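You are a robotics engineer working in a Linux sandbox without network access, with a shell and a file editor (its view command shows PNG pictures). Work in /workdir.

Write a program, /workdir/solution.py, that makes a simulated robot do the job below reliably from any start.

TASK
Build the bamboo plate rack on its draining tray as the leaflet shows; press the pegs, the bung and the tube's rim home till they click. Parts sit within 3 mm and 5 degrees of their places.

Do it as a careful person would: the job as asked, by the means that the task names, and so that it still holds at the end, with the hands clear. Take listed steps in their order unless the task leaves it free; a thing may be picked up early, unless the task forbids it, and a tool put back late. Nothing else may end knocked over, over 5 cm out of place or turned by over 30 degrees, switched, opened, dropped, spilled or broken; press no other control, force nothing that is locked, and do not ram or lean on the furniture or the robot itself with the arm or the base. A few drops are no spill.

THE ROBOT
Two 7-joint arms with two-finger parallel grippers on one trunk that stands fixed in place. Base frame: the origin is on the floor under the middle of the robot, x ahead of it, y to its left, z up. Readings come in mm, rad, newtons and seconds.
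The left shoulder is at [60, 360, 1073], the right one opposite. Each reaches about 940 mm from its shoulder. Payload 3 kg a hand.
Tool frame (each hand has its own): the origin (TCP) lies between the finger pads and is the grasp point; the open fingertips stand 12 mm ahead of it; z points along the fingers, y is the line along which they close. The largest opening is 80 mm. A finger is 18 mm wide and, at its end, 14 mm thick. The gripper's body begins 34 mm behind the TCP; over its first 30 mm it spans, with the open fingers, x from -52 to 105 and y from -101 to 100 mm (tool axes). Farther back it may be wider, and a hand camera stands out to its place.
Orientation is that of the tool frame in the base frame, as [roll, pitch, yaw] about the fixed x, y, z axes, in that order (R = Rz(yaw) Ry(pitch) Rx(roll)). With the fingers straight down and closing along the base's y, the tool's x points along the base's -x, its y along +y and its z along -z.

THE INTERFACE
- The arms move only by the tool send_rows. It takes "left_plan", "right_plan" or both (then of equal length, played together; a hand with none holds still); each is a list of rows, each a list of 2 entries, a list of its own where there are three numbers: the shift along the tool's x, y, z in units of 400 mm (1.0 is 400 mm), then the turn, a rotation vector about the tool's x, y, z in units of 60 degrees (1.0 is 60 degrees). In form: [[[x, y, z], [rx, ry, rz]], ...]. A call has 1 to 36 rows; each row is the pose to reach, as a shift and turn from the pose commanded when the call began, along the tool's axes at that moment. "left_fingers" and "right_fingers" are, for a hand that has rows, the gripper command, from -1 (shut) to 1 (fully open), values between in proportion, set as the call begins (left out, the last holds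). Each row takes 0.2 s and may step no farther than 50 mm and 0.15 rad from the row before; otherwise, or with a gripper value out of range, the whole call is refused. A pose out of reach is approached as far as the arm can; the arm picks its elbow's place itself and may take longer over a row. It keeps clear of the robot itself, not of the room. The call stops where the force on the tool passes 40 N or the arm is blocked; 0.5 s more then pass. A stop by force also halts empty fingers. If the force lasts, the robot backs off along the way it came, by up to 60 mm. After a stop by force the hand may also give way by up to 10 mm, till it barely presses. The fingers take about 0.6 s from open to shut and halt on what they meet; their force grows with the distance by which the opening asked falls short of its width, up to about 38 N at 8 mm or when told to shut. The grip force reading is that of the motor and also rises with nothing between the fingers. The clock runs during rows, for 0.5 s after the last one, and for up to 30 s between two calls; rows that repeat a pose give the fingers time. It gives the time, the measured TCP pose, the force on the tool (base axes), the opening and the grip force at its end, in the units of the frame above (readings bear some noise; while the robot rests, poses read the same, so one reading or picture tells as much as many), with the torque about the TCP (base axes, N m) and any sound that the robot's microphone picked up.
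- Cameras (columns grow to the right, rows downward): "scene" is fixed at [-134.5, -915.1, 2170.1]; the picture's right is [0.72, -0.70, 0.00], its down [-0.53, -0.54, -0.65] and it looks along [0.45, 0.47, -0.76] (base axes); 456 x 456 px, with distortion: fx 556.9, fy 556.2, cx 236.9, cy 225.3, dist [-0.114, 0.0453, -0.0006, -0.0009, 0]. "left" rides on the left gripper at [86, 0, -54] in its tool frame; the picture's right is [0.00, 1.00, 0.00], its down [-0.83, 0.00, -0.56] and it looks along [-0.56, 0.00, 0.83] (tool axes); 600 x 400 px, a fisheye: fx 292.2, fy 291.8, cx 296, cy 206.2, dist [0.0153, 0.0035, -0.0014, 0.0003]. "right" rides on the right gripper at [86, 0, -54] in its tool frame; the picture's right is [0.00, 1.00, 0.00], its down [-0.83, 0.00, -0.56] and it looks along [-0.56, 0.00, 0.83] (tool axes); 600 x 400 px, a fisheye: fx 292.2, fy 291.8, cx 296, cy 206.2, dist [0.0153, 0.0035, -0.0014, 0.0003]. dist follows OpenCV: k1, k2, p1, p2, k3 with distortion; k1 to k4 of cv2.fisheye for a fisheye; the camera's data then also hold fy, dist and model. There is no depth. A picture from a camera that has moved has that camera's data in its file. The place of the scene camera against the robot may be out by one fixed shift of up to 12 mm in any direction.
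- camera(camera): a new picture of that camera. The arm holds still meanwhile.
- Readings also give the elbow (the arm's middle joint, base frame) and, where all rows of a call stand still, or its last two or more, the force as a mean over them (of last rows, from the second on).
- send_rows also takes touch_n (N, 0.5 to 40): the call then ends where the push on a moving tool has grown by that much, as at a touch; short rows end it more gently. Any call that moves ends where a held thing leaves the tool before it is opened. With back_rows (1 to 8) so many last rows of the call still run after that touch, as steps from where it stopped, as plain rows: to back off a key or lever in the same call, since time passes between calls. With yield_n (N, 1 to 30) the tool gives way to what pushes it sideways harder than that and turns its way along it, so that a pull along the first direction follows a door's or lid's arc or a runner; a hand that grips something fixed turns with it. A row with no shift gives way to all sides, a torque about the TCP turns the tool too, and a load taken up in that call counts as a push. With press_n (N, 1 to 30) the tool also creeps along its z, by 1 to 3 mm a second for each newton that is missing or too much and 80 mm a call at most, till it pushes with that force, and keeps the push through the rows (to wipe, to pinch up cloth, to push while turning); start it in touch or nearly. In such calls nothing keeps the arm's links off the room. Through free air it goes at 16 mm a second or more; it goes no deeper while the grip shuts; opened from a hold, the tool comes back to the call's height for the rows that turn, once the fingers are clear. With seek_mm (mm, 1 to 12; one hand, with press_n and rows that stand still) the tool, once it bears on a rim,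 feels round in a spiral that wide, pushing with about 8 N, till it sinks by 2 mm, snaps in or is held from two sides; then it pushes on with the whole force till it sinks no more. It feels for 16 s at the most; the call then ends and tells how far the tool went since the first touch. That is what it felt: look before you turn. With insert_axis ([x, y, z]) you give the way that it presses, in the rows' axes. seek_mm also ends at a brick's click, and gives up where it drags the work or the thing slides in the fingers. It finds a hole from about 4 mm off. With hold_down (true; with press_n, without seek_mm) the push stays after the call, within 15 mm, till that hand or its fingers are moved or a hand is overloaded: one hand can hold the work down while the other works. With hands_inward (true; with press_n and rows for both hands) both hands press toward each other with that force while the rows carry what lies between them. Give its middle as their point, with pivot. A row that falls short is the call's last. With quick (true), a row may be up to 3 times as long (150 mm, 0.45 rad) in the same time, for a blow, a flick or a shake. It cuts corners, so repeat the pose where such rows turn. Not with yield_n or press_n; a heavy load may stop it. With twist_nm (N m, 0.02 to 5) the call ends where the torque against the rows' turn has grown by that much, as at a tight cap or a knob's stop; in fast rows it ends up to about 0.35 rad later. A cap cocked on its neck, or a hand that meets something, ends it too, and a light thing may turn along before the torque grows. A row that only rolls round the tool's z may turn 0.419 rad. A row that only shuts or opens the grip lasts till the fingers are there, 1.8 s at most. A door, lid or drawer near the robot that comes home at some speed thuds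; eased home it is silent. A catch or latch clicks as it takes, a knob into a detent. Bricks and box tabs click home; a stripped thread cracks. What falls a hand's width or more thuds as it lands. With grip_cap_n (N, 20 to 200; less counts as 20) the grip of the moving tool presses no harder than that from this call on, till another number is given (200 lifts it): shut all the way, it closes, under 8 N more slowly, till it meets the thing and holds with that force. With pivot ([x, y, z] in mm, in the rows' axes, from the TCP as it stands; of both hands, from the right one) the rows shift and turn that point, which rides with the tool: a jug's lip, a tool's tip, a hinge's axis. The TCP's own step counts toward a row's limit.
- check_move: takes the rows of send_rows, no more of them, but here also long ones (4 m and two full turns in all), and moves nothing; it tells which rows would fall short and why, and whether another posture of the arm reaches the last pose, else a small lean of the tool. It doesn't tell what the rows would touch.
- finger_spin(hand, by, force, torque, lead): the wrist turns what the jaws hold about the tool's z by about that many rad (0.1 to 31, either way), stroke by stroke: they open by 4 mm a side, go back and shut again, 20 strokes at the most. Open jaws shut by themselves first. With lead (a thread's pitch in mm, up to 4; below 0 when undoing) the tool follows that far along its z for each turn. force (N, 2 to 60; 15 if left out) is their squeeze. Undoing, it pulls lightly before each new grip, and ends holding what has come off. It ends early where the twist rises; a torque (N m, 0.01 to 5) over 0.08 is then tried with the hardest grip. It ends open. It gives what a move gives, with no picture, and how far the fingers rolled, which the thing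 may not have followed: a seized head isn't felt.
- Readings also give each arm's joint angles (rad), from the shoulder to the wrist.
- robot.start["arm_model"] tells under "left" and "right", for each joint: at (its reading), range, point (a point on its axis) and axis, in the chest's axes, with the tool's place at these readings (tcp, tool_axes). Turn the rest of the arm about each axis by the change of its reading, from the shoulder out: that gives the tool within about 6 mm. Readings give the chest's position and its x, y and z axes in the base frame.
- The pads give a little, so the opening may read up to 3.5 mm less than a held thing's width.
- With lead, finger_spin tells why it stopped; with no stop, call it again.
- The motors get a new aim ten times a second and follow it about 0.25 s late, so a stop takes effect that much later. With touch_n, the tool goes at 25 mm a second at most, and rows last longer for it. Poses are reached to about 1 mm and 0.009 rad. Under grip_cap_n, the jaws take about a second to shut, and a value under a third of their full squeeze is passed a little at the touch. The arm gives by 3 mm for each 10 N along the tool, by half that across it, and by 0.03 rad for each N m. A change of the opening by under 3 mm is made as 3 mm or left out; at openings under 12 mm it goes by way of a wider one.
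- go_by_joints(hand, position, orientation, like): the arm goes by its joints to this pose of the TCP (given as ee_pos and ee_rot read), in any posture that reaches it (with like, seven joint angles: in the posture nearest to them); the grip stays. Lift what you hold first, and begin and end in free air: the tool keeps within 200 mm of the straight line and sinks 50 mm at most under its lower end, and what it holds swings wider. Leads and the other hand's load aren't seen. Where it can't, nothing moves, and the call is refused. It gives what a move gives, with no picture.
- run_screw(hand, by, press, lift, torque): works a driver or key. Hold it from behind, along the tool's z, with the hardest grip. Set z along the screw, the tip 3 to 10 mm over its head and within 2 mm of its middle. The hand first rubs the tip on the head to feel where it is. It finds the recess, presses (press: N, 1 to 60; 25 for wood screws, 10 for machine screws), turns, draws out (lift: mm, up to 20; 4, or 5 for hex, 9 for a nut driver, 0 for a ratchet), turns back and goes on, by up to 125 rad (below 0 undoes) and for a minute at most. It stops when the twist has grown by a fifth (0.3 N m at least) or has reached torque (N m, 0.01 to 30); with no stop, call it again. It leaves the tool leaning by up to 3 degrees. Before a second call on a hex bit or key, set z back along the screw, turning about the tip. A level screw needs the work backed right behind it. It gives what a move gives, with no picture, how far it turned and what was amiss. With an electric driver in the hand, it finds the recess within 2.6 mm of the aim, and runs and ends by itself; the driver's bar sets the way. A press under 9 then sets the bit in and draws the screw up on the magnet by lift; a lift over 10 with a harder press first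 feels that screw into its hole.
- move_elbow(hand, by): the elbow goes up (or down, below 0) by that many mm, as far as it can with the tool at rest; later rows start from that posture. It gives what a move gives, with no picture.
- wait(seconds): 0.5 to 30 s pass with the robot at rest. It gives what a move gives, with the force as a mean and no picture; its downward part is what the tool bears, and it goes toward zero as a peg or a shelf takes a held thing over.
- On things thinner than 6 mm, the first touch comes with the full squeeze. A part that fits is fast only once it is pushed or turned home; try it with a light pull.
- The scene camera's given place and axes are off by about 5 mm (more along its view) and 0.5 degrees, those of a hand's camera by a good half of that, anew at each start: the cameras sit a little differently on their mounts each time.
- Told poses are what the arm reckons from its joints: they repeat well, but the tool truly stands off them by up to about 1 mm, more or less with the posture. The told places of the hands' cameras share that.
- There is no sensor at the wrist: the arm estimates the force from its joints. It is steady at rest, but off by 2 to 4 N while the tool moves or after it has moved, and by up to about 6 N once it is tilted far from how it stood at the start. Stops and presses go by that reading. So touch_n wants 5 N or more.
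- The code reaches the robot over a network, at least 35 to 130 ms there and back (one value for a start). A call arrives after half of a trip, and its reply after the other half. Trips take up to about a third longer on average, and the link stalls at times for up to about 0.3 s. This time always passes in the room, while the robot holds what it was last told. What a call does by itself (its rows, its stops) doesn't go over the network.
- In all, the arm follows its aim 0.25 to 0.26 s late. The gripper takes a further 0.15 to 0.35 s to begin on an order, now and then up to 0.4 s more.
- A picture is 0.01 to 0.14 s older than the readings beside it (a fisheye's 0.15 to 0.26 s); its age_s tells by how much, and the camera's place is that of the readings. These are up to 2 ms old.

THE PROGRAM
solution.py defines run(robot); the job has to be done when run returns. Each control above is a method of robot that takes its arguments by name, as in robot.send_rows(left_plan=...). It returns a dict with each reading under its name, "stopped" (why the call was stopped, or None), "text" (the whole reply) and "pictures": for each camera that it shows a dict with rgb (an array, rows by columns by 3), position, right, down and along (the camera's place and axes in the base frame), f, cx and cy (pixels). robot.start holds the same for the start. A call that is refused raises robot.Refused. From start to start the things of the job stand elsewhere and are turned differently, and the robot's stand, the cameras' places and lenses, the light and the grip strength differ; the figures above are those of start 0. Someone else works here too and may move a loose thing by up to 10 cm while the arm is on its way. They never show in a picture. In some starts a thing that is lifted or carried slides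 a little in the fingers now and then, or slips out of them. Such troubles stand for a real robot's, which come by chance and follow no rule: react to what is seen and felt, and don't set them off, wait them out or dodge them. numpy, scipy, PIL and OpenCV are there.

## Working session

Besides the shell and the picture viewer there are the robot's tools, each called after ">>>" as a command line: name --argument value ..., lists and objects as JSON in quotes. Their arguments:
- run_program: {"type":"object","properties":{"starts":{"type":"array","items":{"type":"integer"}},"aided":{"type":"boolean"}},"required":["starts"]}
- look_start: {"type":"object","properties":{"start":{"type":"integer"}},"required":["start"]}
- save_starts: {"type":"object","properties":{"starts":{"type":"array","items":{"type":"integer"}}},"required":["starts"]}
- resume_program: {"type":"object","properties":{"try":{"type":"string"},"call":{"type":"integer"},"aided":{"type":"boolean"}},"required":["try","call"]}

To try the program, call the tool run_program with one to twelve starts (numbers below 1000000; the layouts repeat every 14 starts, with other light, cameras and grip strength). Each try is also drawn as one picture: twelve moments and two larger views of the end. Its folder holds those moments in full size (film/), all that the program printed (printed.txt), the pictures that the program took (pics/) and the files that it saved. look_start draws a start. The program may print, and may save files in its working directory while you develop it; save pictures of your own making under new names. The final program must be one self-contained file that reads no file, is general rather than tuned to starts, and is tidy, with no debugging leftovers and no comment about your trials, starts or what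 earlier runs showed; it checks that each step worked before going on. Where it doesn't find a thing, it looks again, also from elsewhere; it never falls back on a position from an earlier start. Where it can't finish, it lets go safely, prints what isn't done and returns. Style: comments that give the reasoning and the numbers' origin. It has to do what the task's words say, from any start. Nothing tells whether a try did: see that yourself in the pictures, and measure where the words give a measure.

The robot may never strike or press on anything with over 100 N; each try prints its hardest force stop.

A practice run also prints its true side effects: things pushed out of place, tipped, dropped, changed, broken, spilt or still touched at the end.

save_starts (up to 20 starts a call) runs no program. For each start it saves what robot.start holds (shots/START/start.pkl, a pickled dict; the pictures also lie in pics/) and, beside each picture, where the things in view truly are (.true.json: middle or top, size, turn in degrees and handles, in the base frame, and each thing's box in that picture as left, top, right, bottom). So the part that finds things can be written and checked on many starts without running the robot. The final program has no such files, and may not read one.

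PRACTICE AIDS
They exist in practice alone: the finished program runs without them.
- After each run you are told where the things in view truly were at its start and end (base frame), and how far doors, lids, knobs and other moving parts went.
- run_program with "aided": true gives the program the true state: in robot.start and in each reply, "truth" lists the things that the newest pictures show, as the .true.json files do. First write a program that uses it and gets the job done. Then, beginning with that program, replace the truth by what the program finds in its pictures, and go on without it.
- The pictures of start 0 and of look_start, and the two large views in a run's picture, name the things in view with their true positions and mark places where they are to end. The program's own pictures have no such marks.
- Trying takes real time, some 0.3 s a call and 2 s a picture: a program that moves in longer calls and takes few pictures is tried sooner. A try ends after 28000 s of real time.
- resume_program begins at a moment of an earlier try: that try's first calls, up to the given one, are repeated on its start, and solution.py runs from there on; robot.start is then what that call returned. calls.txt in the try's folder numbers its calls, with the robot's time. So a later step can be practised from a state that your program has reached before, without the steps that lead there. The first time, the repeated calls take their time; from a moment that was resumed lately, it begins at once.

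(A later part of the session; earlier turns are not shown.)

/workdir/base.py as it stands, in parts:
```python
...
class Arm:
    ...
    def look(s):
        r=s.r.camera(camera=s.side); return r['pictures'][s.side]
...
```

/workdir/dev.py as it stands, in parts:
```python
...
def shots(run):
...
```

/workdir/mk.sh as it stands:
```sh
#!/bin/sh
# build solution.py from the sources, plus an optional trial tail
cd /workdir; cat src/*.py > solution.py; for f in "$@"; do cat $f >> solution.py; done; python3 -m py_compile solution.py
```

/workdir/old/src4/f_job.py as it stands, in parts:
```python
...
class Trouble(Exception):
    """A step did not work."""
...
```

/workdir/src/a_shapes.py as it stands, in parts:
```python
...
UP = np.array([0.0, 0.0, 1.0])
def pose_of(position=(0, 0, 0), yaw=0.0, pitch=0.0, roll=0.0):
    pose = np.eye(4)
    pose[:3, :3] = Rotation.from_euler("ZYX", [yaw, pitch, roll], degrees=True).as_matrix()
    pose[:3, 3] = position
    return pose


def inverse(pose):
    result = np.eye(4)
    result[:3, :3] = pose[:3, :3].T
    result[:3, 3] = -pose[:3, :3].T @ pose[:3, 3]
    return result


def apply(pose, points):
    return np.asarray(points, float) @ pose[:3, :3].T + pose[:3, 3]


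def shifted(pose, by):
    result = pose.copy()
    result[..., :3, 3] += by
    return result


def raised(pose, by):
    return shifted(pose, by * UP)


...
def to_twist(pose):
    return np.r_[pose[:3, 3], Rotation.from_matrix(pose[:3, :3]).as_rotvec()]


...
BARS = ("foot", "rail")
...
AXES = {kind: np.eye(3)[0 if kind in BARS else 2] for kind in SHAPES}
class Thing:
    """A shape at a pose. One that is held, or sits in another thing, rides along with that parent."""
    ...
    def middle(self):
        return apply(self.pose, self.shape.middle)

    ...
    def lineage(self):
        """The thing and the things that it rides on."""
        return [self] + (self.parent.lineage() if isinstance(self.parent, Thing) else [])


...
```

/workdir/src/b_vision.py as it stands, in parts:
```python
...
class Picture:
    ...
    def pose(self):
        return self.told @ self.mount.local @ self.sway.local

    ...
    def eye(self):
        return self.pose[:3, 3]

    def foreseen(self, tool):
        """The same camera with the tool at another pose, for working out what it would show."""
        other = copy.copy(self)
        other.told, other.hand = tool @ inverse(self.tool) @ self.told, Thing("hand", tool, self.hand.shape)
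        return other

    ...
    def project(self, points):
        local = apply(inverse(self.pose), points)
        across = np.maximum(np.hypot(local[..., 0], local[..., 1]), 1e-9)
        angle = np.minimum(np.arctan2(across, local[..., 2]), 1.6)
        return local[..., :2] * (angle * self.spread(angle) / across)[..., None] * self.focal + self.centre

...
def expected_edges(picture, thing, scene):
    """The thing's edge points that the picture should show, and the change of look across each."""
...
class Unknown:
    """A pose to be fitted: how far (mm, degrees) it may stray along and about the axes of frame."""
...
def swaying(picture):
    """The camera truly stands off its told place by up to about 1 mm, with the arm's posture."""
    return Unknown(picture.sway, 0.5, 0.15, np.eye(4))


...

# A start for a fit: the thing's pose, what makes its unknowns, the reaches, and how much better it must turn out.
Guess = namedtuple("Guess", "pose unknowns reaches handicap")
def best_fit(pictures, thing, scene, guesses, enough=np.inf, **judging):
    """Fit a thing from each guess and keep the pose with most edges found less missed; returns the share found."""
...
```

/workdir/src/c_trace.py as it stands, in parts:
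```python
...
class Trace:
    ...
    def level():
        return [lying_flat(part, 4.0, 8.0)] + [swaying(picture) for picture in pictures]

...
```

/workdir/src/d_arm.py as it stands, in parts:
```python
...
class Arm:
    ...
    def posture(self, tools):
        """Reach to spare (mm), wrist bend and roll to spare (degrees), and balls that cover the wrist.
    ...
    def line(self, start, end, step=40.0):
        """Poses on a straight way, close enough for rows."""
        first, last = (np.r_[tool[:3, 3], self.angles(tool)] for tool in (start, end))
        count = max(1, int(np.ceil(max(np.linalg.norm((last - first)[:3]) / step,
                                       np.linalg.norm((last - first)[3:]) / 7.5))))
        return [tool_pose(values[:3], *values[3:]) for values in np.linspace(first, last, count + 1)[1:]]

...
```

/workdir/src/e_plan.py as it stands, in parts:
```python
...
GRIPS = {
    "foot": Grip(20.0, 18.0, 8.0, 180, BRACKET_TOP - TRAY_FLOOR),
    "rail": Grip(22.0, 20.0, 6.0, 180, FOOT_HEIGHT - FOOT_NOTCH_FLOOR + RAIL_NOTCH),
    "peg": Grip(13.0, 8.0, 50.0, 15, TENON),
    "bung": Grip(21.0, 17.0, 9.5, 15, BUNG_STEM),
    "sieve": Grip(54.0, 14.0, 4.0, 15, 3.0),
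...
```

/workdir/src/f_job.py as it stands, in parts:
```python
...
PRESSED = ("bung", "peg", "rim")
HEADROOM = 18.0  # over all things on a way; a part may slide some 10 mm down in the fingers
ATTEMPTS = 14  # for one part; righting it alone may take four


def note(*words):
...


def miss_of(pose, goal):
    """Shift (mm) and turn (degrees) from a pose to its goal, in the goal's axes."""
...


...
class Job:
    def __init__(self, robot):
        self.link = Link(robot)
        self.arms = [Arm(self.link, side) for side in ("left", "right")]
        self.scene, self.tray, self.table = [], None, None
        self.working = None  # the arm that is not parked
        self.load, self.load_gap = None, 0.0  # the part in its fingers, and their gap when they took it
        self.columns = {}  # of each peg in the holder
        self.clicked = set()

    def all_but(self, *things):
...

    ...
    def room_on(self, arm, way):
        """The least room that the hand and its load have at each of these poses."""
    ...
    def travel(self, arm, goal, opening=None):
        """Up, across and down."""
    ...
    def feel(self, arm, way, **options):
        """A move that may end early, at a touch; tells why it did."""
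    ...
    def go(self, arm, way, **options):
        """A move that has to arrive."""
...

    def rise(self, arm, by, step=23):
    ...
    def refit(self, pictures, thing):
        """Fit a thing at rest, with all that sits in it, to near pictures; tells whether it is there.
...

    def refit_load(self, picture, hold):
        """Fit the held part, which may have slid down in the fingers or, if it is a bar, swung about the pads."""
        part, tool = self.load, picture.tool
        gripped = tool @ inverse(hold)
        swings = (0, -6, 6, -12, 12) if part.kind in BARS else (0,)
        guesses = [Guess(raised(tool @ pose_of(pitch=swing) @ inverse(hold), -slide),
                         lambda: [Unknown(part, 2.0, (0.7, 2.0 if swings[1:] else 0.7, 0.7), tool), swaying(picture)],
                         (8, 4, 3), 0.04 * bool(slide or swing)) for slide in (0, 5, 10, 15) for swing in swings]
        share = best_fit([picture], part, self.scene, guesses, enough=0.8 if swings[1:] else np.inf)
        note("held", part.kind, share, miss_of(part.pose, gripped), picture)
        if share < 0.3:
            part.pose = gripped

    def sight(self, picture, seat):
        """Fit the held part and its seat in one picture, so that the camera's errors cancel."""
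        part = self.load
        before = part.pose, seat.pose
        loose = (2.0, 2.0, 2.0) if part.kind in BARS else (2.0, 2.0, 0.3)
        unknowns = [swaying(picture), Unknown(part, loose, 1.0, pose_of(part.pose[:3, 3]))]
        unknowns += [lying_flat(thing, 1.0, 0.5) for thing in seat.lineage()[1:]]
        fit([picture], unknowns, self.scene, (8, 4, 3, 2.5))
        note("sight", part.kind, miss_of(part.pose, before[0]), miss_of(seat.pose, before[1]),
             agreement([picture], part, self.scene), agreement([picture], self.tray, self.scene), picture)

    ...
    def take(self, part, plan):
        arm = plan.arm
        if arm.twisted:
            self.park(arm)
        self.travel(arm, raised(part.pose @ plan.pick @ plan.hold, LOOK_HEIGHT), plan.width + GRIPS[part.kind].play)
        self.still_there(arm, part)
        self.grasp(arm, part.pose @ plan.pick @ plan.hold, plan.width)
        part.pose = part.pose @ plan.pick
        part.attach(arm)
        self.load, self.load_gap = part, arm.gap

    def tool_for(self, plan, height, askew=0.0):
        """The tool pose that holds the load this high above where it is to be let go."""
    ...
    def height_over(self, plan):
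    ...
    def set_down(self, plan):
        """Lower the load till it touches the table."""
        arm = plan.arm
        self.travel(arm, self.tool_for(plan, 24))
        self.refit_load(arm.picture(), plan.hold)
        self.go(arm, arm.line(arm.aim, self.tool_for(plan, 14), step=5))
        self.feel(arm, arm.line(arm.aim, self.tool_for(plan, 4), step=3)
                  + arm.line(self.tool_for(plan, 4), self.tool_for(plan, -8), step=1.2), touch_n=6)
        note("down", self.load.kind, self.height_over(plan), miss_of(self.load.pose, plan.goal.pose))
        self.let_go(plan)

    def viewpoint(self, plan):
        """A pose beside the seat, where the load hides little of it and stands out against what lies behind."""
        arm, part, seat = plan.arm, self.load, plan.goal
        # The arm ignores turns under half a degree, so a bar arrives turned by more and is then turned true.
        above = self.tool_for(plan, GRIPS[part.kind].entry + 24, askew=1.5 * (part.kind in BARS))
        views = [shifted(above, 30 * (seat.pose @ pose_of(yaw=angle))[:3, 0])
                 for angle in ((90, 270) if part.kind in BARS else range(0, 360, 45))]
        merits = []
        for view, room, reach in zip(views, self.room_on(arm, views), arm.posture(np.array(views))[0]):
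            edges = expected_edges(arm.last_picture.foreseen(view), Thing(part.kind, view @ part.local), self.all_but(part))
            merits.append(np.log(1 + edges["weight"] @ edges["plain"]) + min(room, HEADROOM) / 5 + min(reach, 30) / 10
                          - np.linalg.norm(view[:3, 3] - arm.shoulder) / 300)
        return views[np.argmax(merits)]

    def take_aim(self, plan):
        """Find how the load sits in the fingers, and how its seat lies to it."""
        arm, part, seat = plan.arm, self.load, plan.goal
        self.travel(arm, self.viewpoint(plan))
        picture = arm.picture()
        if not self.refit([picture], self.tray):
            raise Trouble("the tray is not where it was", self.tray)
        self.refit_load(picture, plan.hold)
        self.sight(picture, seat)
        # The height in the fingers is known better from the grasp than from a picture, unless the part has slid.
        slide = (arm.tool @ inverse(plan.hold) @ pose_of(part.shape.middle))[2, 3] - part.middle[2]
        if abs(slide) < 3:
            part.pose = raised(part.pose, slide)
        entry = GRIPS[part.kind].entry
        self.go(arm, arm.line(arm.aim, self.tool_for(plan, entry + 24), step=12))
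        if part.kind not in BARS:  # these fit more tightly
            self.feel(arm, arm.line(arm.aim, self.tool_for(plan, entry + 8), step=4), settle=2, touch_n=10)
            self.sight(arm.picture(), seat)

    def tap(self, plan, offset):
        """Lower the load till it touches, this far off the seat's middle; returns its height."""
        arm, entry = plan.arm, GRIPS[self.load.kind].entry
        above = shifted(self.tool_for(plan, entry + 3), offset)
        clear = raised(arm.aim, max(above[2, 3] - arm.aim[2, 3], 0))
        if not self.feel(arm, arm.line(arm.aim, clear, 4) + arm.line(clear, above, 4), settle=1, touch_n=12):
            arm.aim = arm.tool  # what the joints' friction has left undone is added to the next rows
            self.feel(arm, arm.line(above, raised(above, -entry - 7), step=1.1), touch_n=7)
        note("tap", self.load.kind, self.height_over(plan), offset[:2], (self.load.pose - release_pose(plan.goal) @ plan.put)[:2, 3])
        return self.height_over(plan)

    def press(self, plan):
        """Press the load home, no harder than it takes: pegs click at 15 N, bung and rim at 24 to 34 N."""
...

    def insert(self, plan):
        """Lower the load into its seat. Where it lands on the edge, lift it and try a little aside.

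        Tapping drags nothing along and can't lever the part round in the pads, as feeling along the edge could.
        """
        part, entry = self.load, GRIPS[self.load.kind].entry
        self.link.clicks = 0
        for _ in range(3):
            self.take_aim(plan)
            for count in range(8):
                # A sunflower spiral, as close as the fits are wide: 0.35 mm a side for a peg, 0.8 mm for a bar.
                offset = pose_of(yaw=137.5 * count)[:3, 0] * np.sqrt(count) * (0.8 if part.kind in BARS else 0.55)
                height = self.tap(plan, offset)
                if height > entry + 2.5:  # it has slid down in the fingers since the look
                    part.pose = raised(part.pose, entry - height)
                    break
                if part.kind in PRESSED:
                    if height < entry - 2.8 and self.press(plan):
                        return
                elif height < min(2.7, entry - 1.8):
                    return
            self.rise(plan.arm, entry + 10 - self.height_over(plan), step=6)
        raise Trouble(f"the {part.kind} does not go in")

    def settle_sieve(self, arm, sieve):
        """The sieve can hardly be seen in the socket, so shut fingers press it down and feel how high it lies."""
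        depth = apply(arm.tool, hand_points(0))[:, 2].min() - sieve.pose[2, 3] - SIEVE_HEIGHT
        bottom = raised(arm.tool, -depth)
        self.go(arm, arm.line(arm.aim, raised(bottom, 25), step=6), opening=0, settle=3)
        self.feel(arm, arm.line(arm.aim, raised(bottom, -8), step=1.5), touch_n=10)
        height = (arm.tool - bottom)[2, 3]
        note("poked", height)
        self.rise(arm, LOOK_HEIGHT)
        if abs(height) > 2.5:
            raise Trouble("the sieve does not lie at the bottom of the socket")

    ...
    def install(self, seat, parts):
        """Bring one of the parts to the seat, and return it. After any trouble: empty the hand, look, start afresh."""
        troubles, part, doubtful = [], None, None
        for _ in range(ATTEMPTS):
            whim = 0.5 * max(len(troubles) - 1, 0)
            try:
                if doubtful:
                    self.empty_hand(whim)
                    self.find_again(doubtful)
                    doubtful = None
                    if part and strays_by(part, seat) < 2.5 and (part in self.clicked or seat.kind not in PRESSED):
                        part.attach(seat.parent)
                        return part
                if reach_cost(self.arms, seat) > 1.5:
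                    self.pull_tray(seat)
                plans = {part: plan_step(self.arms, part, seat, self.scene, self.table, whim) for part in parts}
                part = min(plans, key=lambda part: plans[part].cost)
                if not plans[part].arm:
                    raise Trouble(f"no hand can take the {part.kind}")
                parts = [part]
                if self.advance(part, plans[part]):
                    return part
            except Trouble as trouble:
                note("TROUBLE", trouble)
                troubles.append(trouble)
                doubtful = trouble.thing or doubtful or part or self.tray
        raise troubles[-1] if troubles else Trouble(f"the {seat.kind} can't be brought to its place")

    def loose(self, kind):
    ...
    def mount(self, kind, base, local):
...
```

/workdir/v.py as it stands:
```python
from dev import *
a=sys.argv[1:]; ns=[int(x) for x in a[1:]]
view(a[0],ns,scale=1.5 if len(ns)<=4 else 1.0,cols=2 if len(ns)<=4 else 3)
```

```bash
cd /workdir && python3 - <<'EOF'
p='src/b_vision.py'; s=open(p).read()
s=s.replace('''# A start for a fit:''','''def doubt(picture, things, scene, point):
    """How unsure (mm) a fit to this picture would leave a point of these things, as they slide and turn level."""
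    matrix = np.diag([3.0, 3.0, np.radians(1.0)]) ** 2
    matrix = np.linalg.inv(matrix)
    for thing in things:
        edges = expected_edges(picture, thing, scene)
        points = apply(thing.pose, edges["points"])
        slopes = np.array([100 * np.sum((picture.project(points + motion / 100) - edges["pixels"]) * edges["normals"], axis=1)
                           for motion in (*np.eye(3)[:2], np.cross(UP, points - point))])
        matrix += 0.25 * slopes * edges["weight"] * edges["plain"] @ slopes.T
    return np.sqrt(np.trace(np.linalg.inv(matrix)[:2, :2]))


# A start for a fit:''')
s=s.replace('''    matrix = np.diag([3.0, 3.0, np.radians(1.0)]) ** 2
    matrix = np.linalg.inv(matrix)
''','''    matrix = np.diag(np.array([3.0, 3.0, np.radians(1.0)]) ** -2)
''')
open(p,'w').write(s)

p='src/f_job.py'; s=open(p).read()
s=s.replace('''        self.load, self.load_gap = None, 0.0  # the part in its fingers, and their gap when they took it
''','''        self.load = None  # the part in its fingers
        self.load_gap, self.hold = None, None  # their gap, and the tool in the part's frame, as known without a picture
''')
s=s.replace("self.load, self.load_gap = part, arm.gap","self.load, self.load_gap, self.hold = part, arm.gap, inverse(part.local)")
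old=s[s.index("    def refit_load("):s.index("    def sight(")]
new='''    def refit_load(self, picture):
        """Fit the held part, which may have slid down in the fingers or, if it is a bar, swung about the pads."""
        part, tool = self.load, picture.tool
        gripped = tool @ inverse(self.hold)
        slides = (0,) if part.kind == "peg" else (0, 5, 10, 15)  # a peg is seen end on, so its slide has to be felt
        swings = (0, -6, 6, -12, 12) if part.kind in BARS else (0,)
        guesses = [Guess(raised(tool @ pose_of(pitch=swing) @ inverse(self.hold), -slide),
                         lambda: [Unknown(part, 2.0, (0.7, 2.0 if swings[1:] else 0.7, 0.7), tool), swaying(picture)],
                         (8, 4, 3), 0.04 * bool(slide or swing)) for slide in slides for swing in swings]
        share = best_fit([picture], part, self.scene, guesses, enough=0.8 if swings[1:] else np.inf)
        note("held", part.kind, share, miss_of(part.pose, gripped), picture)
        if share < 0.3:
            part.pose = gripped

'''
s=s.replace(old,new)
s=s.replace("self.refit_load(arm.picture(), plan.hold)","self.refit_load(arm.picture())")
old=s[s.index("    def viewpoint("):s.index("    def tap(")]
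new='''    def viewpoint(self, plan):
        """A pose beside the seat from which a picture tells most about both the load and the seat."""
        arm, part, seat = plan.arm, self.load, plan.goal
        # The arm ignores turns under half a degree, so a bar arrives turned by more and is then turned true.
        above = self.tool_for(plan, GRIPS[part.kind].entry + 24, askew=1.5 * (part.kind in BARS))
        views = [shifted(above, 30 * (seat.pose @ pose_of(yaw=angle))[:3, 0])
                 for angle in ((90, 270) if part.kind in BARS else range(0, 360, 45))]
        base, costs = [thing for thing in self.scene if seat.parent in thing.lineage()], []
        for view, room, reach in zip(views, self.room_on(arm, views), arm.posture(np.array(views))[0]):
            picture, load = arm.last_picture.foreseen(view), Thing(part.kind, view @ part.local)
            scene = self.all_but(part) + [load]
            doubts = doubt(picture, [load], scene, load.pose[:3, 3]), doubt(picture, base, scene, seat.pose[:3, 3])
            note("   view", doubts, room, reach)
            costs.append(np.log(np.hypot(*doubts)) - min(room, HEADROOM) / 10 - min(reach, 30) / 20)
        return views[np.argmin(costs)]

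    def take_aim(self, plan):
        """Find how the load sits in the fingers, and how its seat lies to it."""
        arm, part, seat = plan.arm, self.load, plan.goal
        self.travel(arm, self.viewpoint(plan))
        picture = arm.picture()
        if not self.refit([picture], self.tray):
            raise Trouble("the tray is not where it was", self.tray)
        self.refit_load(picture)
        self.sight(picture, seat)
        # The height in the fingers is known better from the grasp than from a picture, unless the part has slid.
        slide = (arm.tool @ inverse(self.hold) @ pose_of(part.shape.middle))[2, 3] - part.middle[2]
        if abs(slide) < 3:
            part.pose = raised(part.pose, slide)
        entry = GRIPS[part.kind].entry
        self.go(arm, arm.line(arm.aim, self.tool_for(plan, entry + 24), step=12))
        if part.kind not in BARS:  # these fit more tightly
            self.feel(arm, arm.line(arm.aim, self.tool_for(plan, entry + 8), step=4), settle=2, touch_n=10)
            self.sight(arm.picture(), seat)

'''
s=s.replace(old,new)
old=s[s.index("    def insert("):s.index("    def settle_sieve(")]
new='''    def has_slid(self, above):
        """Take in that the load touched this much higher than it should have; tells whether that calls for a new look."""
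        self.load.pose, self.hold = raised(self.load.pose, -above), raised(self.hold, above)
        return abs(above) > 2.5

    def probe(self, plan):
        """Lower the load into its seat. Where it lands on the edge, lift it and try a little aside.

        Tapping drags nothing along and can't lever the part round in the pads, as feeling along the edge could.
        """
        kind, entry = self.load.kind, GRIPS[self.load.kind].entry
        # A first tap on the rail's top, beside the hole, tells how far down a peg reaches.
        if kind == "peg" and self.has_slid(self.tap(plan, 6 * plan.goal.parent.pose[:3, 1]) - entry):
            return False
        for count in range(8):
            # A sunflower spiral, as close as the fits are wide: 0.35 mm a side for a peg, 0.8 mm for a bar.
            offset = pose_of(yaw=137.5 * count)[:3, 0] * np.sqrt(count) * (0.8 if kind in BARS else 0.55)
            height = self.tap(plan, offset)
            if height > entry + 2.5:
                return not self.has_slid(height - entry)
            if (height < entry - 2.8 and self.press(plan)) if kind in PRESSED else height < min(entry / 2, 4.5):
                return True
        return False

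    def insert(self, plan):
        self.link.clicks = 0
        for _ in range(3):
            self.take_aim(plan)
            if self.probe(plan):
                return
            self.rise(plan.arm, GRIPS[self.load.kind].entry + 10 - self.height_over(plan), step=6)
        raise Trouble(f"the {self.load.kind} does not go in")

'''
s=s.replace(old,new)
s=s.replace('''                troubles.append(trouble)
                doubtful = trouble.thing or doubtful or part or self.tray
        raise troubles[-1] if troubles else Trouble(f"the {seat.kind} can't be brought to its place")
''','''                troubles += 1
                if troubles > MOST_TROUBLES:
                    raise
                doubtful = trouble.thing or doubtful or part or self.tray
        raise Trouble(f"the {seat.kind} can't be brought to its place")
''')
s=s.replace("troubles, part, doubtful = [], None, None","troubles, part, doubtful = 0, None, None").replace("max(len(troubles) - 1, 0)","max(troubles - 1, 0)")
s=s.replace("ATTEMPTS = 14  # for one part; righting it alone may take four\n","MOST_MOVES, MOST_TROUBLES = 16, 6  # for one part; righting it alone may take four moves\n").replace("range(ATTEMPTS)","range(MOST_MOVES)")
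open(p,'w').write(s)
EOF
./mk.sh tmp/log.py
```

```text
(no output)
```

>>> run_program --starts '[2,9]'

```text
start 2: the program ran to its end; ended at 910 s after 466 calls; force stops 0; side effects: none; picture: runs/026_start2/film.png
truly, at the start (base frame, mm): draining tray middle [762.0, -68.0, 751.0], turned -91.0 degrees; rack foot middle [601.0, 42.0, 752.0], turned -105.0 degrees; rack rail middle [754.0, 314.0, 751.0], turned 0.0 degrees; rack foot middle [833.0, 207.0, 752.0], turned 55.0 degrees; rack rail middle [731.0, 464.0, 751.0], turned -19.0 degrees; drain sieve middle [580.0, -150.0, 744.0], turned 30.0 degrees; chopstick tube middle [629.0, -369.0, 792.0], turned -37.0 degrees; rack peg middle [740.0, -285.0, 784.0], turned -91.0 degrees; rack peg middle [784.0, -285.0, 784.0], turned -91.0 degrees; rack peg middle [828.0, -286.0, 784.0], turned -91.0 degrees; rack peg middle [872.0, -287.0, 784.0], turned -91.0 degrees; rack peg middle [916.0, -287.0, 784.0], turned -91.0 degrees; rack peg middle [739.0, -328.0, 784.0], turned -91.0 degrees; rack peg middle [783.0, -329.0, 784.0], turned -91.0 degrees; rack peg middle [827.0, -330.0, 784.0], turned -91.0 degrees; rack peg middle [871.0, -331.0, 784.0], turned -91.0 degrees
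truly, at the end (base frame, mm): draining tray middle [763.0, -68.0, 751.0], turned -91.0 degrees; rack foot middle [764.0, 66.0, 756.0], turned 179.0 degrees; rack rail middle [725.0, -29.0, 765.0], turned -91.0 degrees; rack foot middle [763.0, -125.0, 756.0], turned -1.0 degrees; rack rail middle [802.0, -30.0, 765.0], turned -90.0 degrees; drain sieve middle [796.0, -191.0, 748.0], turned 29.0 degrees; chopstick tube middle [795.0, -191.0, 805.0], turned -37.0 degrees; rack peg middle [802.0, 42.0, 804.0], turned -30.0 degrees; rack peg middle [802.0, 6.0, 804.0], turned -30.0 degrees; rack peg middle [802.0, -30.0, 804.0], turned -45.0 degrees; rack peg middle [801.0, -66.0, 804.0], turned -121.0 degrees; rack peg middle [801.0, -102.0, 804.0], turned 44.0 degrees; rack peg middle [726.0, 43.0, 804.0], turned -93.0 degrees; rack peg middle [725.0, 7.0, 804.0], turned -76.0 degrees; rack peg middle [725.0, -29.0, 804.0], turned -75.0 degrees; rack peg middle [725.0, -65.0, 804.0], turned 45.0 degrees
DONE

start 9: the program ran to its end; ended at 868 s after 413 calls; force stops 0; side effects: none; picture: runs/026_start9/film.png
truly, at the start (base frame, mm): draining tray middle [744.0, -44.0, 751.0], turned 99.0 degrees; rack foot middle [699.0, 420.0, 752.0], turned 114.0 degrees; rack rail middle [678.0, 245.0, 751.0], turned 0.0 degrees; rack foot middle [829.0, 173.0, 752.0], turned 2.0 degrees; rack rail middle [762.0, 289.0, 751.0], turned 3.0 degrees; drain sieve middle [570.0, -227.0, 744.0], turned -149.0 degrees; chopstick tube middle [929.0, -390.0, 792.0], turned -138.0 degrees; rack peg middle [631.0, -323.0, 784.0], turned -97.0 degrees; rack peg middle [675.0, -328.0, 784.0], turned -97.0 degrees; rack peg middle [718.0, -334.0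, 784.0], turned -97.0 degrees; rack peg middle [762.0, -340.0, 784.0], turned -97.0 degrees; rack peg middle [806.0, -345.0, 784.0], turned -97.0 degrees; rack peg middle [625.0, -366.0, 784.0], turned -97.0 degrees; rack peg middle [669.0, -372.0, 784.0], turned -97.0 degrees; rack peg middle [713.0, -378.0, 784.0], turned -97.0 degrees; rack peg middle [756.0, -383.0, 784.0], turned -97.0 degrees
truly, at the end (base frame, mm): draining tray middle [743.0, -44.0, 751.0], turned 99.0 degrees; rack foot middle [733.0, 14.0, 756.0], turned -171.0 degrees; rack rail middle [710.0, -87.0, 765.0], turned -81.0 degrees; rack foot middle [763.0, -176.0, 756.0], turned 9.0 degrees; rack rail middle [785.0, -76.0, 765.0], turned -81.0 degrees; drain sieve middle [691.0, 72.0, 748.0], turned -155.0 degrees; chopstick tube middle [691.0, 72.0, 805.0], turned -144.0 degrees; rack peg middle [774.0, -5.0, 804.0], turned -82.0 degrees; rack peg middle [780.0, -40.0, 804.0], turned -97.0 degrees; rack peg middle [785.0, -76.0, 804.0], turned -97.0 degrees; rack peg middle [791.0, -111.0, 804.0], turned -96.0 degrees; rack peg middle [796.0, -147.0, 804.0], turned -96.0 degrees; rack peg middle [699.0, -16.0, 804.0], turned -97.0 degrees; rack peg middle [705.0, -52.0, 804.0], turned -96.0 degrees; rack peg middle [710.0, -87.0, 804.0], turned -97.0 degrees; rack peg middle [716.0, -123.0, 804.0], turned -96.0 degrees
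DONE
```

```bash
cd /workdir && cat > st <<'EOF'
#!/usr/bin/env python3
"""one line per run: taps per part, troubles"""
import sys,glob,re
for a in sys.argv[1:]:
  for f in sorted(glob.glob(f'/workdir/runs/{a}*/log.txt')):
    out=[];cur=None
    for l in open(f):
        w=l.split()
        if not w: continue
        if w[0]=='plan': cur=[w[1][:2]+w[2][0].upper()+('' if l.strip().endswith('True') else '>rest')]; out.append(cur)
        elif cur is None: 
            if w[0] in('TROUBLE','pull'): out.append([l.strip()[:60]])
        elif w[0]=='tap': cur.append('%.1f'%float(w[2]))
        elif w[0]=='pressed' and w[4]!='0': cur.append('!%s'%w[2])
        elif w[0]=='poked': cur.append('poke'+w[1])
        elif w[0]=='down': cur.append('down'+w[2])
        elif w[0]=='placed': cur.append('(%.1f %s)'%(float(w[2]),w[-2]))
        elif w[0]=='held' and abs(float(re.sub(r'[\[\](]',' ',l).split()[5]))>3.5: cur.append('SLID'+re.sub(r'[\[\](]',' ',l).split()[5])
        elif w[0]=='TROUBLE': cur.append('<'+' '.join(w[1:])+'>')
        elif w[0]=='found': cur.append('{'+re.sub(r'\s+',' ',' '.join(w[1:]))+'}')
        elif w[0]=='pull': cur.append('PULL')
        elif w[0]=='Traceback': cur.append('CRASH')
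    print(f.split('/')[-2],' | '.join(' '.join(c) for c in out))
EOF
chmod +x st; ./st 026; ./lg 026_start9 | grep -A3 'view' | head -40
```

```text
026_start2 buR SLID-3.67 4.8 !15 (0.5 0.98) | foL 4.4 4.6 4.2 5.5 0.1 (1.1 0.94) | foL <the foot slipped out of the fingers> {foot ((foot True)) [783.08 124.79 752. ] [ 0. -0. 1.] pic85} | foL 2.5 (2.6 0.95) | raL 1.6 (0.6 0.95) | raL 0.4 (0.8 0.85) | peR 11.8 6.0 !15 (0.2 0.54) | peR 11.9 6.9 !15 (0.5 0.79) | peR 11.8 5.2 !15 (1.1 0.87) | peR 12.1 5.8 !15 (1.0 0.94) | peR 16.6 11.5 6.3 !15 (0.3 0.00) <the peg does not sit right> {peg ((peg True)) [ 801.72 -101.85 803.24] [0. 0. 1.] pic243} | peR 19.0 11.6 10.6 9.9 10.4 11.4 10.2 11.3 11.5 11.3 11.5 4.5 !15 (0.4 0.95) | peR 11.8 7.4 !15 (0.3 0.81) | peR 11.9 6.6 !15 (0.3 0.80) | peR 12.1 6.4 !15 (0.5 0.73) | peR 22.6 11.3 11.5 11.4 11.4 11.6 11.5 10.9 11.3 11.5 11.4 11.2 11.4 11.5 11.3 11.4 5.0 !15 (0.4 0.80) | siR 1.3 poke0.34 | tuR 0.3 (2.2 0.90) | riR 1.8 !24 (0.8 0.82)
026_start9 buR SLID-3.99 5.8 4.0 !24 (0.3 0.94) | foL 1.6 (1.0 0.85) | foL 0.6 (1.4 0.94) | raL 0.3 (0.4 0.88) | raL <the rail slipped out of the fingers> {rail ((rail True)) [771.37 221. 751.01] [-0. 0. 1.] pic114} | raL 0.6 (0.7 0.96) | peR 12.1 5.0 !15 (0.6 0.93) | peR 12.2 6.2 !15 (0.6 1.00) | peR 12.1 5.2 !15 (0.8 0.83) | peR 11.9 5.0 !15 (0.8 1.00) | peR 12.0 6.8 !15 (0.7 0.92) | peR 12.2 10.0 5.2 !15 (0.2 0.30) <the peg does not sit right> {peg ((peg True)) [775.95 -3.13 812.03] [ 0.07 0.01 -1. ] pic255} | peL>rest <the peg is not where it was> {peg ((peg True)) [775.41 -5.55 802.78] [-0.01 0. 1. ] pic268} | peR 12.0 6.2 !24 (0.3 1.00) | peR 12.0 4.6 !15 (0.4 0.80) | peR 11.9 5.3 !15 (0.2 0.71) | peR 12.2 7.3 !15 (0.5 1.00) | siR -0.1 poke1.01 | tuR -0.2 (0.9 0.66) | riR 12.0 1.2 !24 (1.5 0.72)
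 view (0.22 0.34) 23.00 6.80
 view (0.24 0.27) 23.56 22.00
 view (0.22 0.24) 26.88 44.52
 view (0.22 0.23) 23.11 61.22
 view (0.22 0.23) 27.76 61.75
 view (0.22 0.24) 28.08 45.79
 view (0.22 0.31) 26.51 23.24
 view (0.22 0.73) 23.42 7.31
 fits tray ((0.95 123.35))
refit tray True ([1.25 -0.36 0. ] [-0. -0. -0.02]) pic39
 fits bung ((0.93 27.26) (1.00 27.69) (0.53 28.25) (0.49 30.02))
--
 view (0.29 0.41) 26.45 52.97
 view (0.29 3.05) 11.19 5.99
 fits tray ((0.99 82.57))
refit tray True ([-2.88 -0.54 0. ] [0. 0. 0.16]) pic62
 fits foot ((0.99 88.55))
--
 view (0.14 0.22) 10.51 61.06
 view (0.14 0.25) 24.45 26.05
 fits tray ((0.96 111.75))
refit tray True ([-0.61 0.19 0. ] [-0. 0. -0.09]) pic77
 fits foot ((0.95 76.21))
--
 view (0.32 0.19) 24.00 30.60
 view (0.29 0.19) 24.00 76.39
 fits tray ((0.91 81.39))
refit tray True ([0.6 -0.07 -0. ] [0. 0. -0.08]) pic91
 fits rail ((0.87 86.33))
--
 view (0.36 0.18) 24.05 -2.54
 view (0.40 0.16) 21.73 45.58
 #104 t237.1 send l n20 p[706.5 185.1 794.7] F[1.1 -1.2 -1.1] q3=-0.21 gap0.0 row 10: the held thing left the tool; the commanded pose is now the measured one
SLIPPED rail [774.23 152.92 751.63]
TROUBLE the rail slipped out of the fingers
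round view pic108
round view pic110
round view pic112
round view pic114
 fits tray ((0.91 656.81))
```

```bash
cd /workdir && ./lg 026_start2 | grep -v ' view\|^search' | sed -n '2,22p' | cut -c1-190;  ./lg 026_start9 | grep -v ' view\|^search' | sed -n '2,22p' | cut -c1-190; ./lg 026_start2 | grep -v ' view\|^search\|^ #\| fits' | grep -B8 -A32 'tap peg 22.6'| cut -c1-170
```

```text
plan bung right 0.11 [135.01 27. -0. ] [134.1 27. 0. ] [0. 0. 24.28] [707.79 -189.09 753. ] [-0. 0. 1.] True
 fits bung ((1.00 36.29))
refit bung True ([-0.77 0.3 0. ] [0. -0. -0.]) pic32
gripped 19.70 ([-0.09 -0.2 -0.07] [0.1 0.1 -0.27])
 fits tray ((0.98 115.00))
refit tray True ([-0.82 -0.83 -0. ] [-0. 0. 0.09]) pic37
 fits bung ((0.92 26.04) (0.96 27.14) (0.06 29.68) (0.02 28.81))
held bung 0.96 ([-0.56 2.07 -3.67] [0.07 0.02 -0. ]) pic37
sight bung ([-0.17 0.34 0.01] [-0.02 -0.02 -0. ]) ([0.13 -0.02 -0. ] [0. 0. -0.03]) (0.96 27.04) (0.97 115.00) pic37
sight bung ([-0.36 0.23 0.02] [-0.04 -0.02 0. ]) ([-0.09 0.08 -0. ] [0. 0. -0.05]) (0.82 26.46) (1.00 91.00) pic40
 #42 t100.1 send r n14 {'touch_n': 7} p[708.5 -189.7 775.7] F[-0.2 0.8 0.3] q3=0.20 gap20.6 row 10: TOUCH
tap bung 4.78 [0. 0.] [0.21 1.23]
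 #43 t102.5 send r n14 {'touch_n': 15} p[708.3 -190.2 768.5] F[-0.3 0.2 -0.6] q3=0.19 gap20.6 heard: snap | row 9: TOUCH
pressed bung 15 -2.42 1
 fits tray ((1.00 123.61))
refit tray True ([0.81 0.75 -0. ] [-0. 0. 0.15]) pic46
placed bung 0.48 ([0.21 0.43 -0.02] [0.05 0.06 -0. ]) 0.98 pic46
plan foot left 0.62 [-104.43 0. -0. ] [-180.74 -0. -6. ] [0. 0. 20.] [763.64 66.04 755.51] [-0. 0. 1.] True
 fits foot ((0.96 126.58))
refit foot True ([-1.03 0.49 -0. ] [0. -0. -0.14]) pic51
gripped 19.40 ([0.59 -0.22 0.2 ] [-0.09 0.17 -0.21])
plan bung right 0.17 [150. 27. 0.] [203.68 27. -0. ] [0. 0. 24.28] [776.86 85.12 753. ] [-0. 0. 1.] True
 fits bung ((0.97 37.73))
refit bung True ([1.05 0.1 -0. ] [0. 0. 0.]) pic32
gripped 19.70 ([0.21 0.45 0.31] [-0.29 -0.07 -0.18])
 fits tray ((0.95 123.35))
refit tray True ([1.25 -0.36 0. ] [-0. -0. -0.02]) pic39
 fits bung ((0.93 27.26) (1.00 27.69) (0.53 28.25) (0.49 30.02))
held bung 1.00 ([-0.36 0.57 -3.99] [0.02 0.01 0. ]) pic39
sight bung ([-0. 0.04 0.01] [-0.01 0. 0. ]) ([-0.02 -0.03 0. ] [0. -0. -0.01]) (1.00 27.71) (0.92 119.35) pic39
sight bung ([0.17 -0.1 0.01] [-0.02 0.01 0. ]) ([0.22 0.18 0. ] [0. -0. -0.02]) (0.79 27.96) (1.00 78.60) pic42
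 #44 t110.1 send r n14 {'touch_n': 7} p[779.2 86.8 776.9] F[0.2 -0.9 2.1] q3=0.30 gap20.6 row 10: TOUCH
tap bung 5.83 [0. 0.] [1.17 0.56]
 #46 t114.4 send r n14 {'touch_n': 7} p[777.8 86.5 775.1] F[-0.8 -0.3 1.3] q3=0.30 gap20.6 row 12: TOUCH
tap bung 4.03 [-0.41 0.37] [-0.23 0.26]
 #47 t118.0 send r n14 {'touch_n': 15} p[777.5 86.6 770.3] F[-0.9 -2. 3.3] q3=0.30 gap20.6 row 14: TOUCH
pressed bung 15 -0.78 0
 #48 t121.7 send r n15 {'touch_n': 24} p[777.2 86.7 768.8] F[-0.2 -0.5 1.5] q3=0.30 gap20.6 heard: snap | row 15: TOUCH
pressed bung 24 -2.27 1
 fits tray ((0.98 86.75))
refit tray True ([0.47 0.08 0. ] [-0. -0. -0.07]) pic51
placed bung 0.29 ([0.15 0.18 0.16] [-0.02 -0.04 0. ]) 0.94 pic51
```

```bash
cd /workdir && ./lg 026_start2 | grep -v ' view\|^search\|^ #\| fits' | grep -B6 -A36 'tap peg 22\.'| cut -c1-170; ./lg 026_start9 | grep -v ' view\|^search\| fits' | grep -A26 'plan rim'| cut -c1-170
```

```text
refit holder True ([0.1 0.52 -0. ] [0. 0. 0.24]) pic354
gripped 12.00 ([0.22 0.22 -0.25] [0.01 -0.19 0.17])
refit tray True ([-0.33 -0.14 -0. ] [0. 0. 0.03]) pic360
held peg 0.08 ([0.42 0.07 -0.18] [0.01 -0.02 -0. ]) pic360
sight peg ([0.28 0.09 -0. ] [-0. 0.03 -0. ]) ([-0.27 0.41 -0. ] [-0. -0. -0.09]) (0.08 11.45) (0.98 136.90) pic360
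sight peg ([0.39 0.11 -0. ] [-0. 0.05 0. ]) ([-0.84 -0.47 -0. ] [-0. 0. 0.28]) (0.00 9.73) (0.98 131.61) pic363
tap peg 22.59 [6. -0.04] [4.1 -0.18]
refit tray True ([-0.36 0.29 0. ] [-0. 0. -0.05]) pic367
held peg 0.73 ([-0.06 -1.88 -0.48] [-0.08 0.04 -0. ]) pic367
sight peg ([0.06 -0.14 -0. ] [0.26 -0.01 -0. ]) ([-0.59 -0.39 -0. ] [-0. 0. -0.04]) (0.67 21.56) (0.95 137.63) pic367
sight peg ([-0.03 -0.8 -0.01] [0.16 0.02 -0. ]) ([0.05 0.33 -0. ] [-0. 0. 0.29]) (0.53 13.90) (0.96 131.87) pic370
tap peg 11.31 [6. -0.02] [6.28 -0.2 ]
tap peg 11.50 [0. 0.] [0. -0.73]
tap peg 11.40 [-0.41 0.37] [0.22 0.13]
tap peg 11.38 [0.07 -0.77] [0.2 -1.7]
tap peg 11.60 [0.58 0.76] [1.23 0.38]
tap peg 11.50 [-1.08 -0.19] [-1.19 -0.09]
tap peg 10.89 [1.04 -0.66] [2.08 -0.53]
tap peg 11.29 [-0.35 1.3 ] [0.21 0.6 ]
tap peg 11.49 [-0.67 -1.29] [-1.35 -2.06]
refit tray True ([-0.49 0.27 -0. ] [0. -0. -0.07]) pic391
held peg 0.57 ([-0.05 -2.81 -0.6 ] [-0.16 0.03 -0. ]) pic391
sight peg ([-0.1 -0.38 -0.01] [0.1 0.01 -0. ]) ([0.19 -0.04 -0. ] [-0. 0. 0.03]) (0.57 19.20) (0.97 134.54) pic391
sight peg ([0.4 -0.2 -0.01] [0.06 0.11 -0. ]) ([-0.68 -0.24 -0. ] [-0. 0. 0.28]) (0.68 9.35) (0.98 132.61) pic394
tap peg 11.45 [6. 0.01] [7.16 -0.6 ]
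tap peg 11.23 [0. 0.] [-0.29 0.2 ]
tap peg 11.42 [-0.41 0.37] [0.32 0.23]
tap peg 11.52 [0.07 -0.77] [0.13 -1.63]
tap peg 11.32 [0.58 0.76] [0.43 0.57]
tap peg 11.42 [-1.08 -0.19] [-1.61 0.23]
tap peg 4.99 [1.04 -0.66] [1.51 -1.73]
pressed peg 15 -0.51 1
refit tray True ([-0.05 0.07 0. ] [0. 0. -0.07]) pic412
placed peg 0.43 ([-0.05 0.08 0.08] [-0.19 -0.13 -0. ]) 0.80 pic412
PEG 4 4 True
plan sieve right 0.00 [74.99 -0. -0. ] [74.36 0.01 0.01] [0. 0. 16.] [795.55 -187.44 748. ] [-0. -0. 1.] True
refit sieve True ([-1.33 1.01 -0. ] [-0. 0. 0.]) pic415
gripped 52.20 ([0.77 -0.36 -0.1 ] [0.03 0.29 -0.1 ])
refit tray True ([0.24 -1.07 -0. ] [0. 0. 0.06]) pic420
held sieve 0.41 ([0.12 0.16 -0.32] [0.06 -0.04 -0. ]) pic420
sight sieve ([-0.01 -0.05 -0.01] [0.08 -0.05 0. ]) ([-0.03 -0.01 -0. ] [0. -0. 0.02]) (0.41 57.77) (0.98 107.50) pic420
sight sieve ([0.29 0.3 0.01] [0.12 -0.01 -0. ]) ([-0.56 0.32 -0. ] [0. -0. -0.08]) (0.43 59.81) (0.80 115.08) pic423
tap sieve 1.31 [0. 0.] [0.54 -0.57]
plan rim right 0.02 [40.43 0. 0. ] [-36.49 0.01 0.01] [0. 0. 14.] [690.79 73.33 854.52] [-0. -0. 1.] True
refit rim True ([-0.29 1.79 -0. ] [-0. 0. -0.1]) pic387
gripped 58.80 ([-0.09 -0.34 0.6 ] [-0.09 -0.17 0.13])
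refit tray True ([0.93 0.11 -0. ] [-0. 0. -0.01]) pic394
held rim 0.62 ([-2.09 -0.69 -1.83] [0.01 -0.08 0.02]) pic394
sight rim ([-0.29 -0.22 -0.03] [-0.14 -0.06 0.03]) ([-0.53 -0.5 -0. ] [0. -0. 0.02]) (0.61 112.39) (0.90 164.74) pic394
sight rim ([-1.25 -0.91 -0.19] [-0.41 0.67 -0. ]) ([0.05 -0.17 -0. ] [0. -0. -0.01]) (0.53 119.63) (0.84 149.98) pic397
 #399 t839.5 send r n15 {'touch_n': 7} p[691.8 71.1 874.2] F[-0.7 -0.9 2.4] q3=-0.34 gap57.8 row 7: TOUCH
tap rim 12.03 [0. 0.] [-0.08 0.01]
refit tray True ([0.55 -0.02 -0. ] [-0. -0. 0.02]) pic402
held rim 0.62 ([-2.01 -0.34 0.55] [0.07 -0.12 0.02]) pic402
sight rim ([-0.1 0.03 0.01] [0.11 -0.19 0.03]) ([0.04 -0.05 -0. ] [0. -0. -0.01]) (0.60 113.33) (0.94 148.48) pic402
sight rim ([0.18 0.35 0.08] [0.38 -0.31 0.02]) ([0.25 -0.32 -0. ] [0. -0. 0.]) (0.59 127.23) (0.85 151.99) pic405
 #407 t852.9 send r n15 {'touch_n': 7} p[690.4 72.2 866. ] F[1.2 -1.1 1.1] q3=-0.32 gap57.8 row 15: TOUCH
tap rim 1.18 [0. 0.] [0.74 -0.19]
 #408 t855.5 send r n11 {'touch_n': 15} p[690.7 72.2 866. ] F[-0.5 -1.1 2.4] q3=-0.32 gap57.8 row 11: TOUCH
pressed rim 15 1.18 0
 #409 t859.0 send r n16 {'touch_n': 24} p[691. 72.4 865. ] F[-0.5 0.6 4.7] q3=-0.31 gap57.8 heard: snap | row 15: TOUCH
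pressed rim 24 0.18 1
refit tray True ([-0.18 -0.45 0. ] [0. -0. -0.4]) pic412
placed rim 1.47 ([0.09 1.08 0.46] [-0.64 0.2 0.01]) 0.72 pic412
```

```bash
cd /workdir && cat > tmp/t_held.py <<'EOF'
from dev import *
for run in sys.argv[1:]:
    print(run)
    for p in shots(run):
        if p.what=='held':
            t=[t for t in p.scene if t.held][0]
            loc=inverse(p.tool)@t.pose
            # point of the part's axis nearest to the TCP
            ax=loc[:3,:3]@AXES[t.kind]; o=apply(loc,t.shape.middle); q=o-ax*(o@ax)
            print(p.number,p.name.split('_')[-1][0],t.kind,'axis point',q,'axis y %.2f deg'%np.degrees(ax[1]),'sway',to_twist(p.sway.local)[:3],'mount',to_twist(p.mount.local)*[1,1,1,57,57,57] if t.kind in('bung','foot') else '')
EOF
./py tmp/t_held.py 026_start2 026_start9; ./py v.py 026_start2 360 367 391 394
```

```text
026_start2
37 r bung axis point [-1.51 -0.87 -0.78] axis y 0.07 deg sway [0. 0. 0.] mount [ 1.54  1.25  0.07  0.19 -0.05  0.02]
56 l foot axis point [-0.08  0.69  8.3 ] axis y 0.06 deg sway [0. 0. 0.] mount [-2.66  0.3  -0.8  -0.37 -0.08 -0.02]
92 l foot axis point [-6.86  1.13 10.17] axis y 0.24 deg sway [0. 0. 0.] mount [-2.66  0.3  -0.8  -0.37 -0.08 -0.02]
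107 l rail axis point [ 0.23 -0.03  6.67] axis y -0.04 deg sway [0. 0. 0.] mount 
122 l rail axis point [ 0.   -0.52  7.56] axis y -0.09 deg sway [0. 0. 0.] mount 
139 r peg axis point [ 1.51 -0.37  0.55] axis y -0.34 deg sway [0. 0. 0.] mount 
158 r peg axis point [ 1.43 -0.32  0.52] axis y -0.08 deg sway [0. 0. 0.] mount 
177 r peg axis point [ 0.72 -0.68  0.26] axis y -0.00 deg sway [0. 0. 0.] mount 
195 r peg axis point [-1.04 -0.22 -0.39] axis y 0.33 deg sway [0. 0. 0.] mount 
214 r peg axis point [-0.13  1.68 -0.09] axis y -0.09 deg sway [0. 0. 0.] mount 
222 r peg axis point [1.29 1.83 0.87] axis y -0.18 deg sway [0. 0. 0.] mount 
251 r peg axis point [ 0.55 -0.69  0.  ] axis y 0.06 deg sway [0. 0. 0.] mount 
259 r peg axis point [-0.15 -0.8   0.  ] axis y -0.09 deg sway [0. 0. 0.] mount 
283 r peg axis point [-0.33 -1.05 -0.  ] axis y -0.00 deg sway [0. 0. 0.] mount 
302 r peg axis point [-1.3   0.84 -0.01] axis y -0.00 deg sway [0. 0. 0.] mount 
321 r peg axis point [ 0.48  0.98 -0.  ] axis y -0.16 deg sway [0. 0. 0.] mount 
340 r peg axis point [0.39 2.   0.12] axis y -0.49 deg sway [0. 0. 0.] mount 
360 r peg axis point [ 0.26 -0.38  0.13] axis y -0.07 deg sway [0. 0. 0.] mount 
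367 r peg axis point [0.34 1.5  0.17] axis y -0.17 deg sway [0. 0. 0.] mount 
391 r peg axis point [0.53 2.29 0.26] axis y -0.25 deg sway [0. 0. 0.] mount 
420 r sieve axis point [-0.93  0.29 -0.01] axis y -0.01 deg sway [0. 0. 0.] mount 
439 r tube axis point [-0.67  2.5   0.  ] axis y 0.07 deg sway [0. 0. 0.] mount 
455 r rim axis point [1.92 2.44 0.  ] axis y -0.01 deg sway [0. 0. 0.] mount 
026_start9
39 r bung axis point [-0.81 -0.77 -0.41] axis y 0.35 deg sway [0. 0. 0.] mount [ 2.25 -0.73  3.44 -0.21 -0.13  0.01]
62 l foot axis point [-6.77  1.04  9.92] axis y -0.19 deg sway [0. 0. 0.] mount [-0.09  0.56  0.74 -0.22  0.07 -0.04]
77 l foot axis point [ 0.   -1.29  8.42] axis y -0.12 deg sway [0. 0. 0.] mount [-0.09  0.56  0.74 -0.22  0.07 -0.04]
91 l rail axis point [-0.06 -0.07  7.29] axis y 0.37 deg sway [0. 0. 0.] mount 
123 l rail axis point [-0.07  0.36  7.25] axis y -0.07 deg sway [0. 0. 0.] mount 
138 r peg axis point [-0.28  1.75  0.  ] axis y 0.09 deg sway [0. 0. 0.] mount 
157 r peg axis point [-0.87  0.3  -0.  ] axis y -0.12 deg sway [0. 0. 0.] mount 
176 r peg axis point [-0.35  0.11 -0.  ] axis y -0.16 deg sway [0. 0. 0.] mount 
195 r peg axis point [ 0.15 -0.13  0.  ] axis y 0.01 deg sway [0. 0. 0.] mount 
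214 r peg axis point [-0.38  0.4   0.  ] axis y 0.18 deg sway [0. 0. 0.] mount 
233 r peg axis point [ 0.36 -0.83  0.13] axis y 0.04 deg sway [0. 0. 0.] mount 
280 r peg axis point [-0.27  0.19 -0.1 ] axis y -0.06 deg sway [0. 0. 0.] mount 
300 r peg axis point [ 0.27 -0.16  0.  ] axis y -0.02 deg sway [0. 0. 0.] mount 
318 r peg axis point [ 0.29 -0.15 -0.  ] axis y -0.02 deg sway [0. 0. 0.] mount 
336 r peg axis point [-0.23  0.25 -0.  ] axis y -0.09 deg sway [0. 0. 0.] mount 
356 r sieve axis point [-2.43  1.58 -0.01] axis y -0.41 deg sway [0. 0. 0.] mount 
376 r tube axis point [ 0.13 -0.71  0.08] axis y 0.36 deg sway [0. 0. 0.] mount 
394 r rim axis point [ 2.07  1.33 -0.  ] axis y 0.14 deg sway [0. 0. 0.] mount 
402 r rim axis point [1.78 1.52 0.  ] axis y 0.13 deg sway [0. 0. 0.] mount 
```

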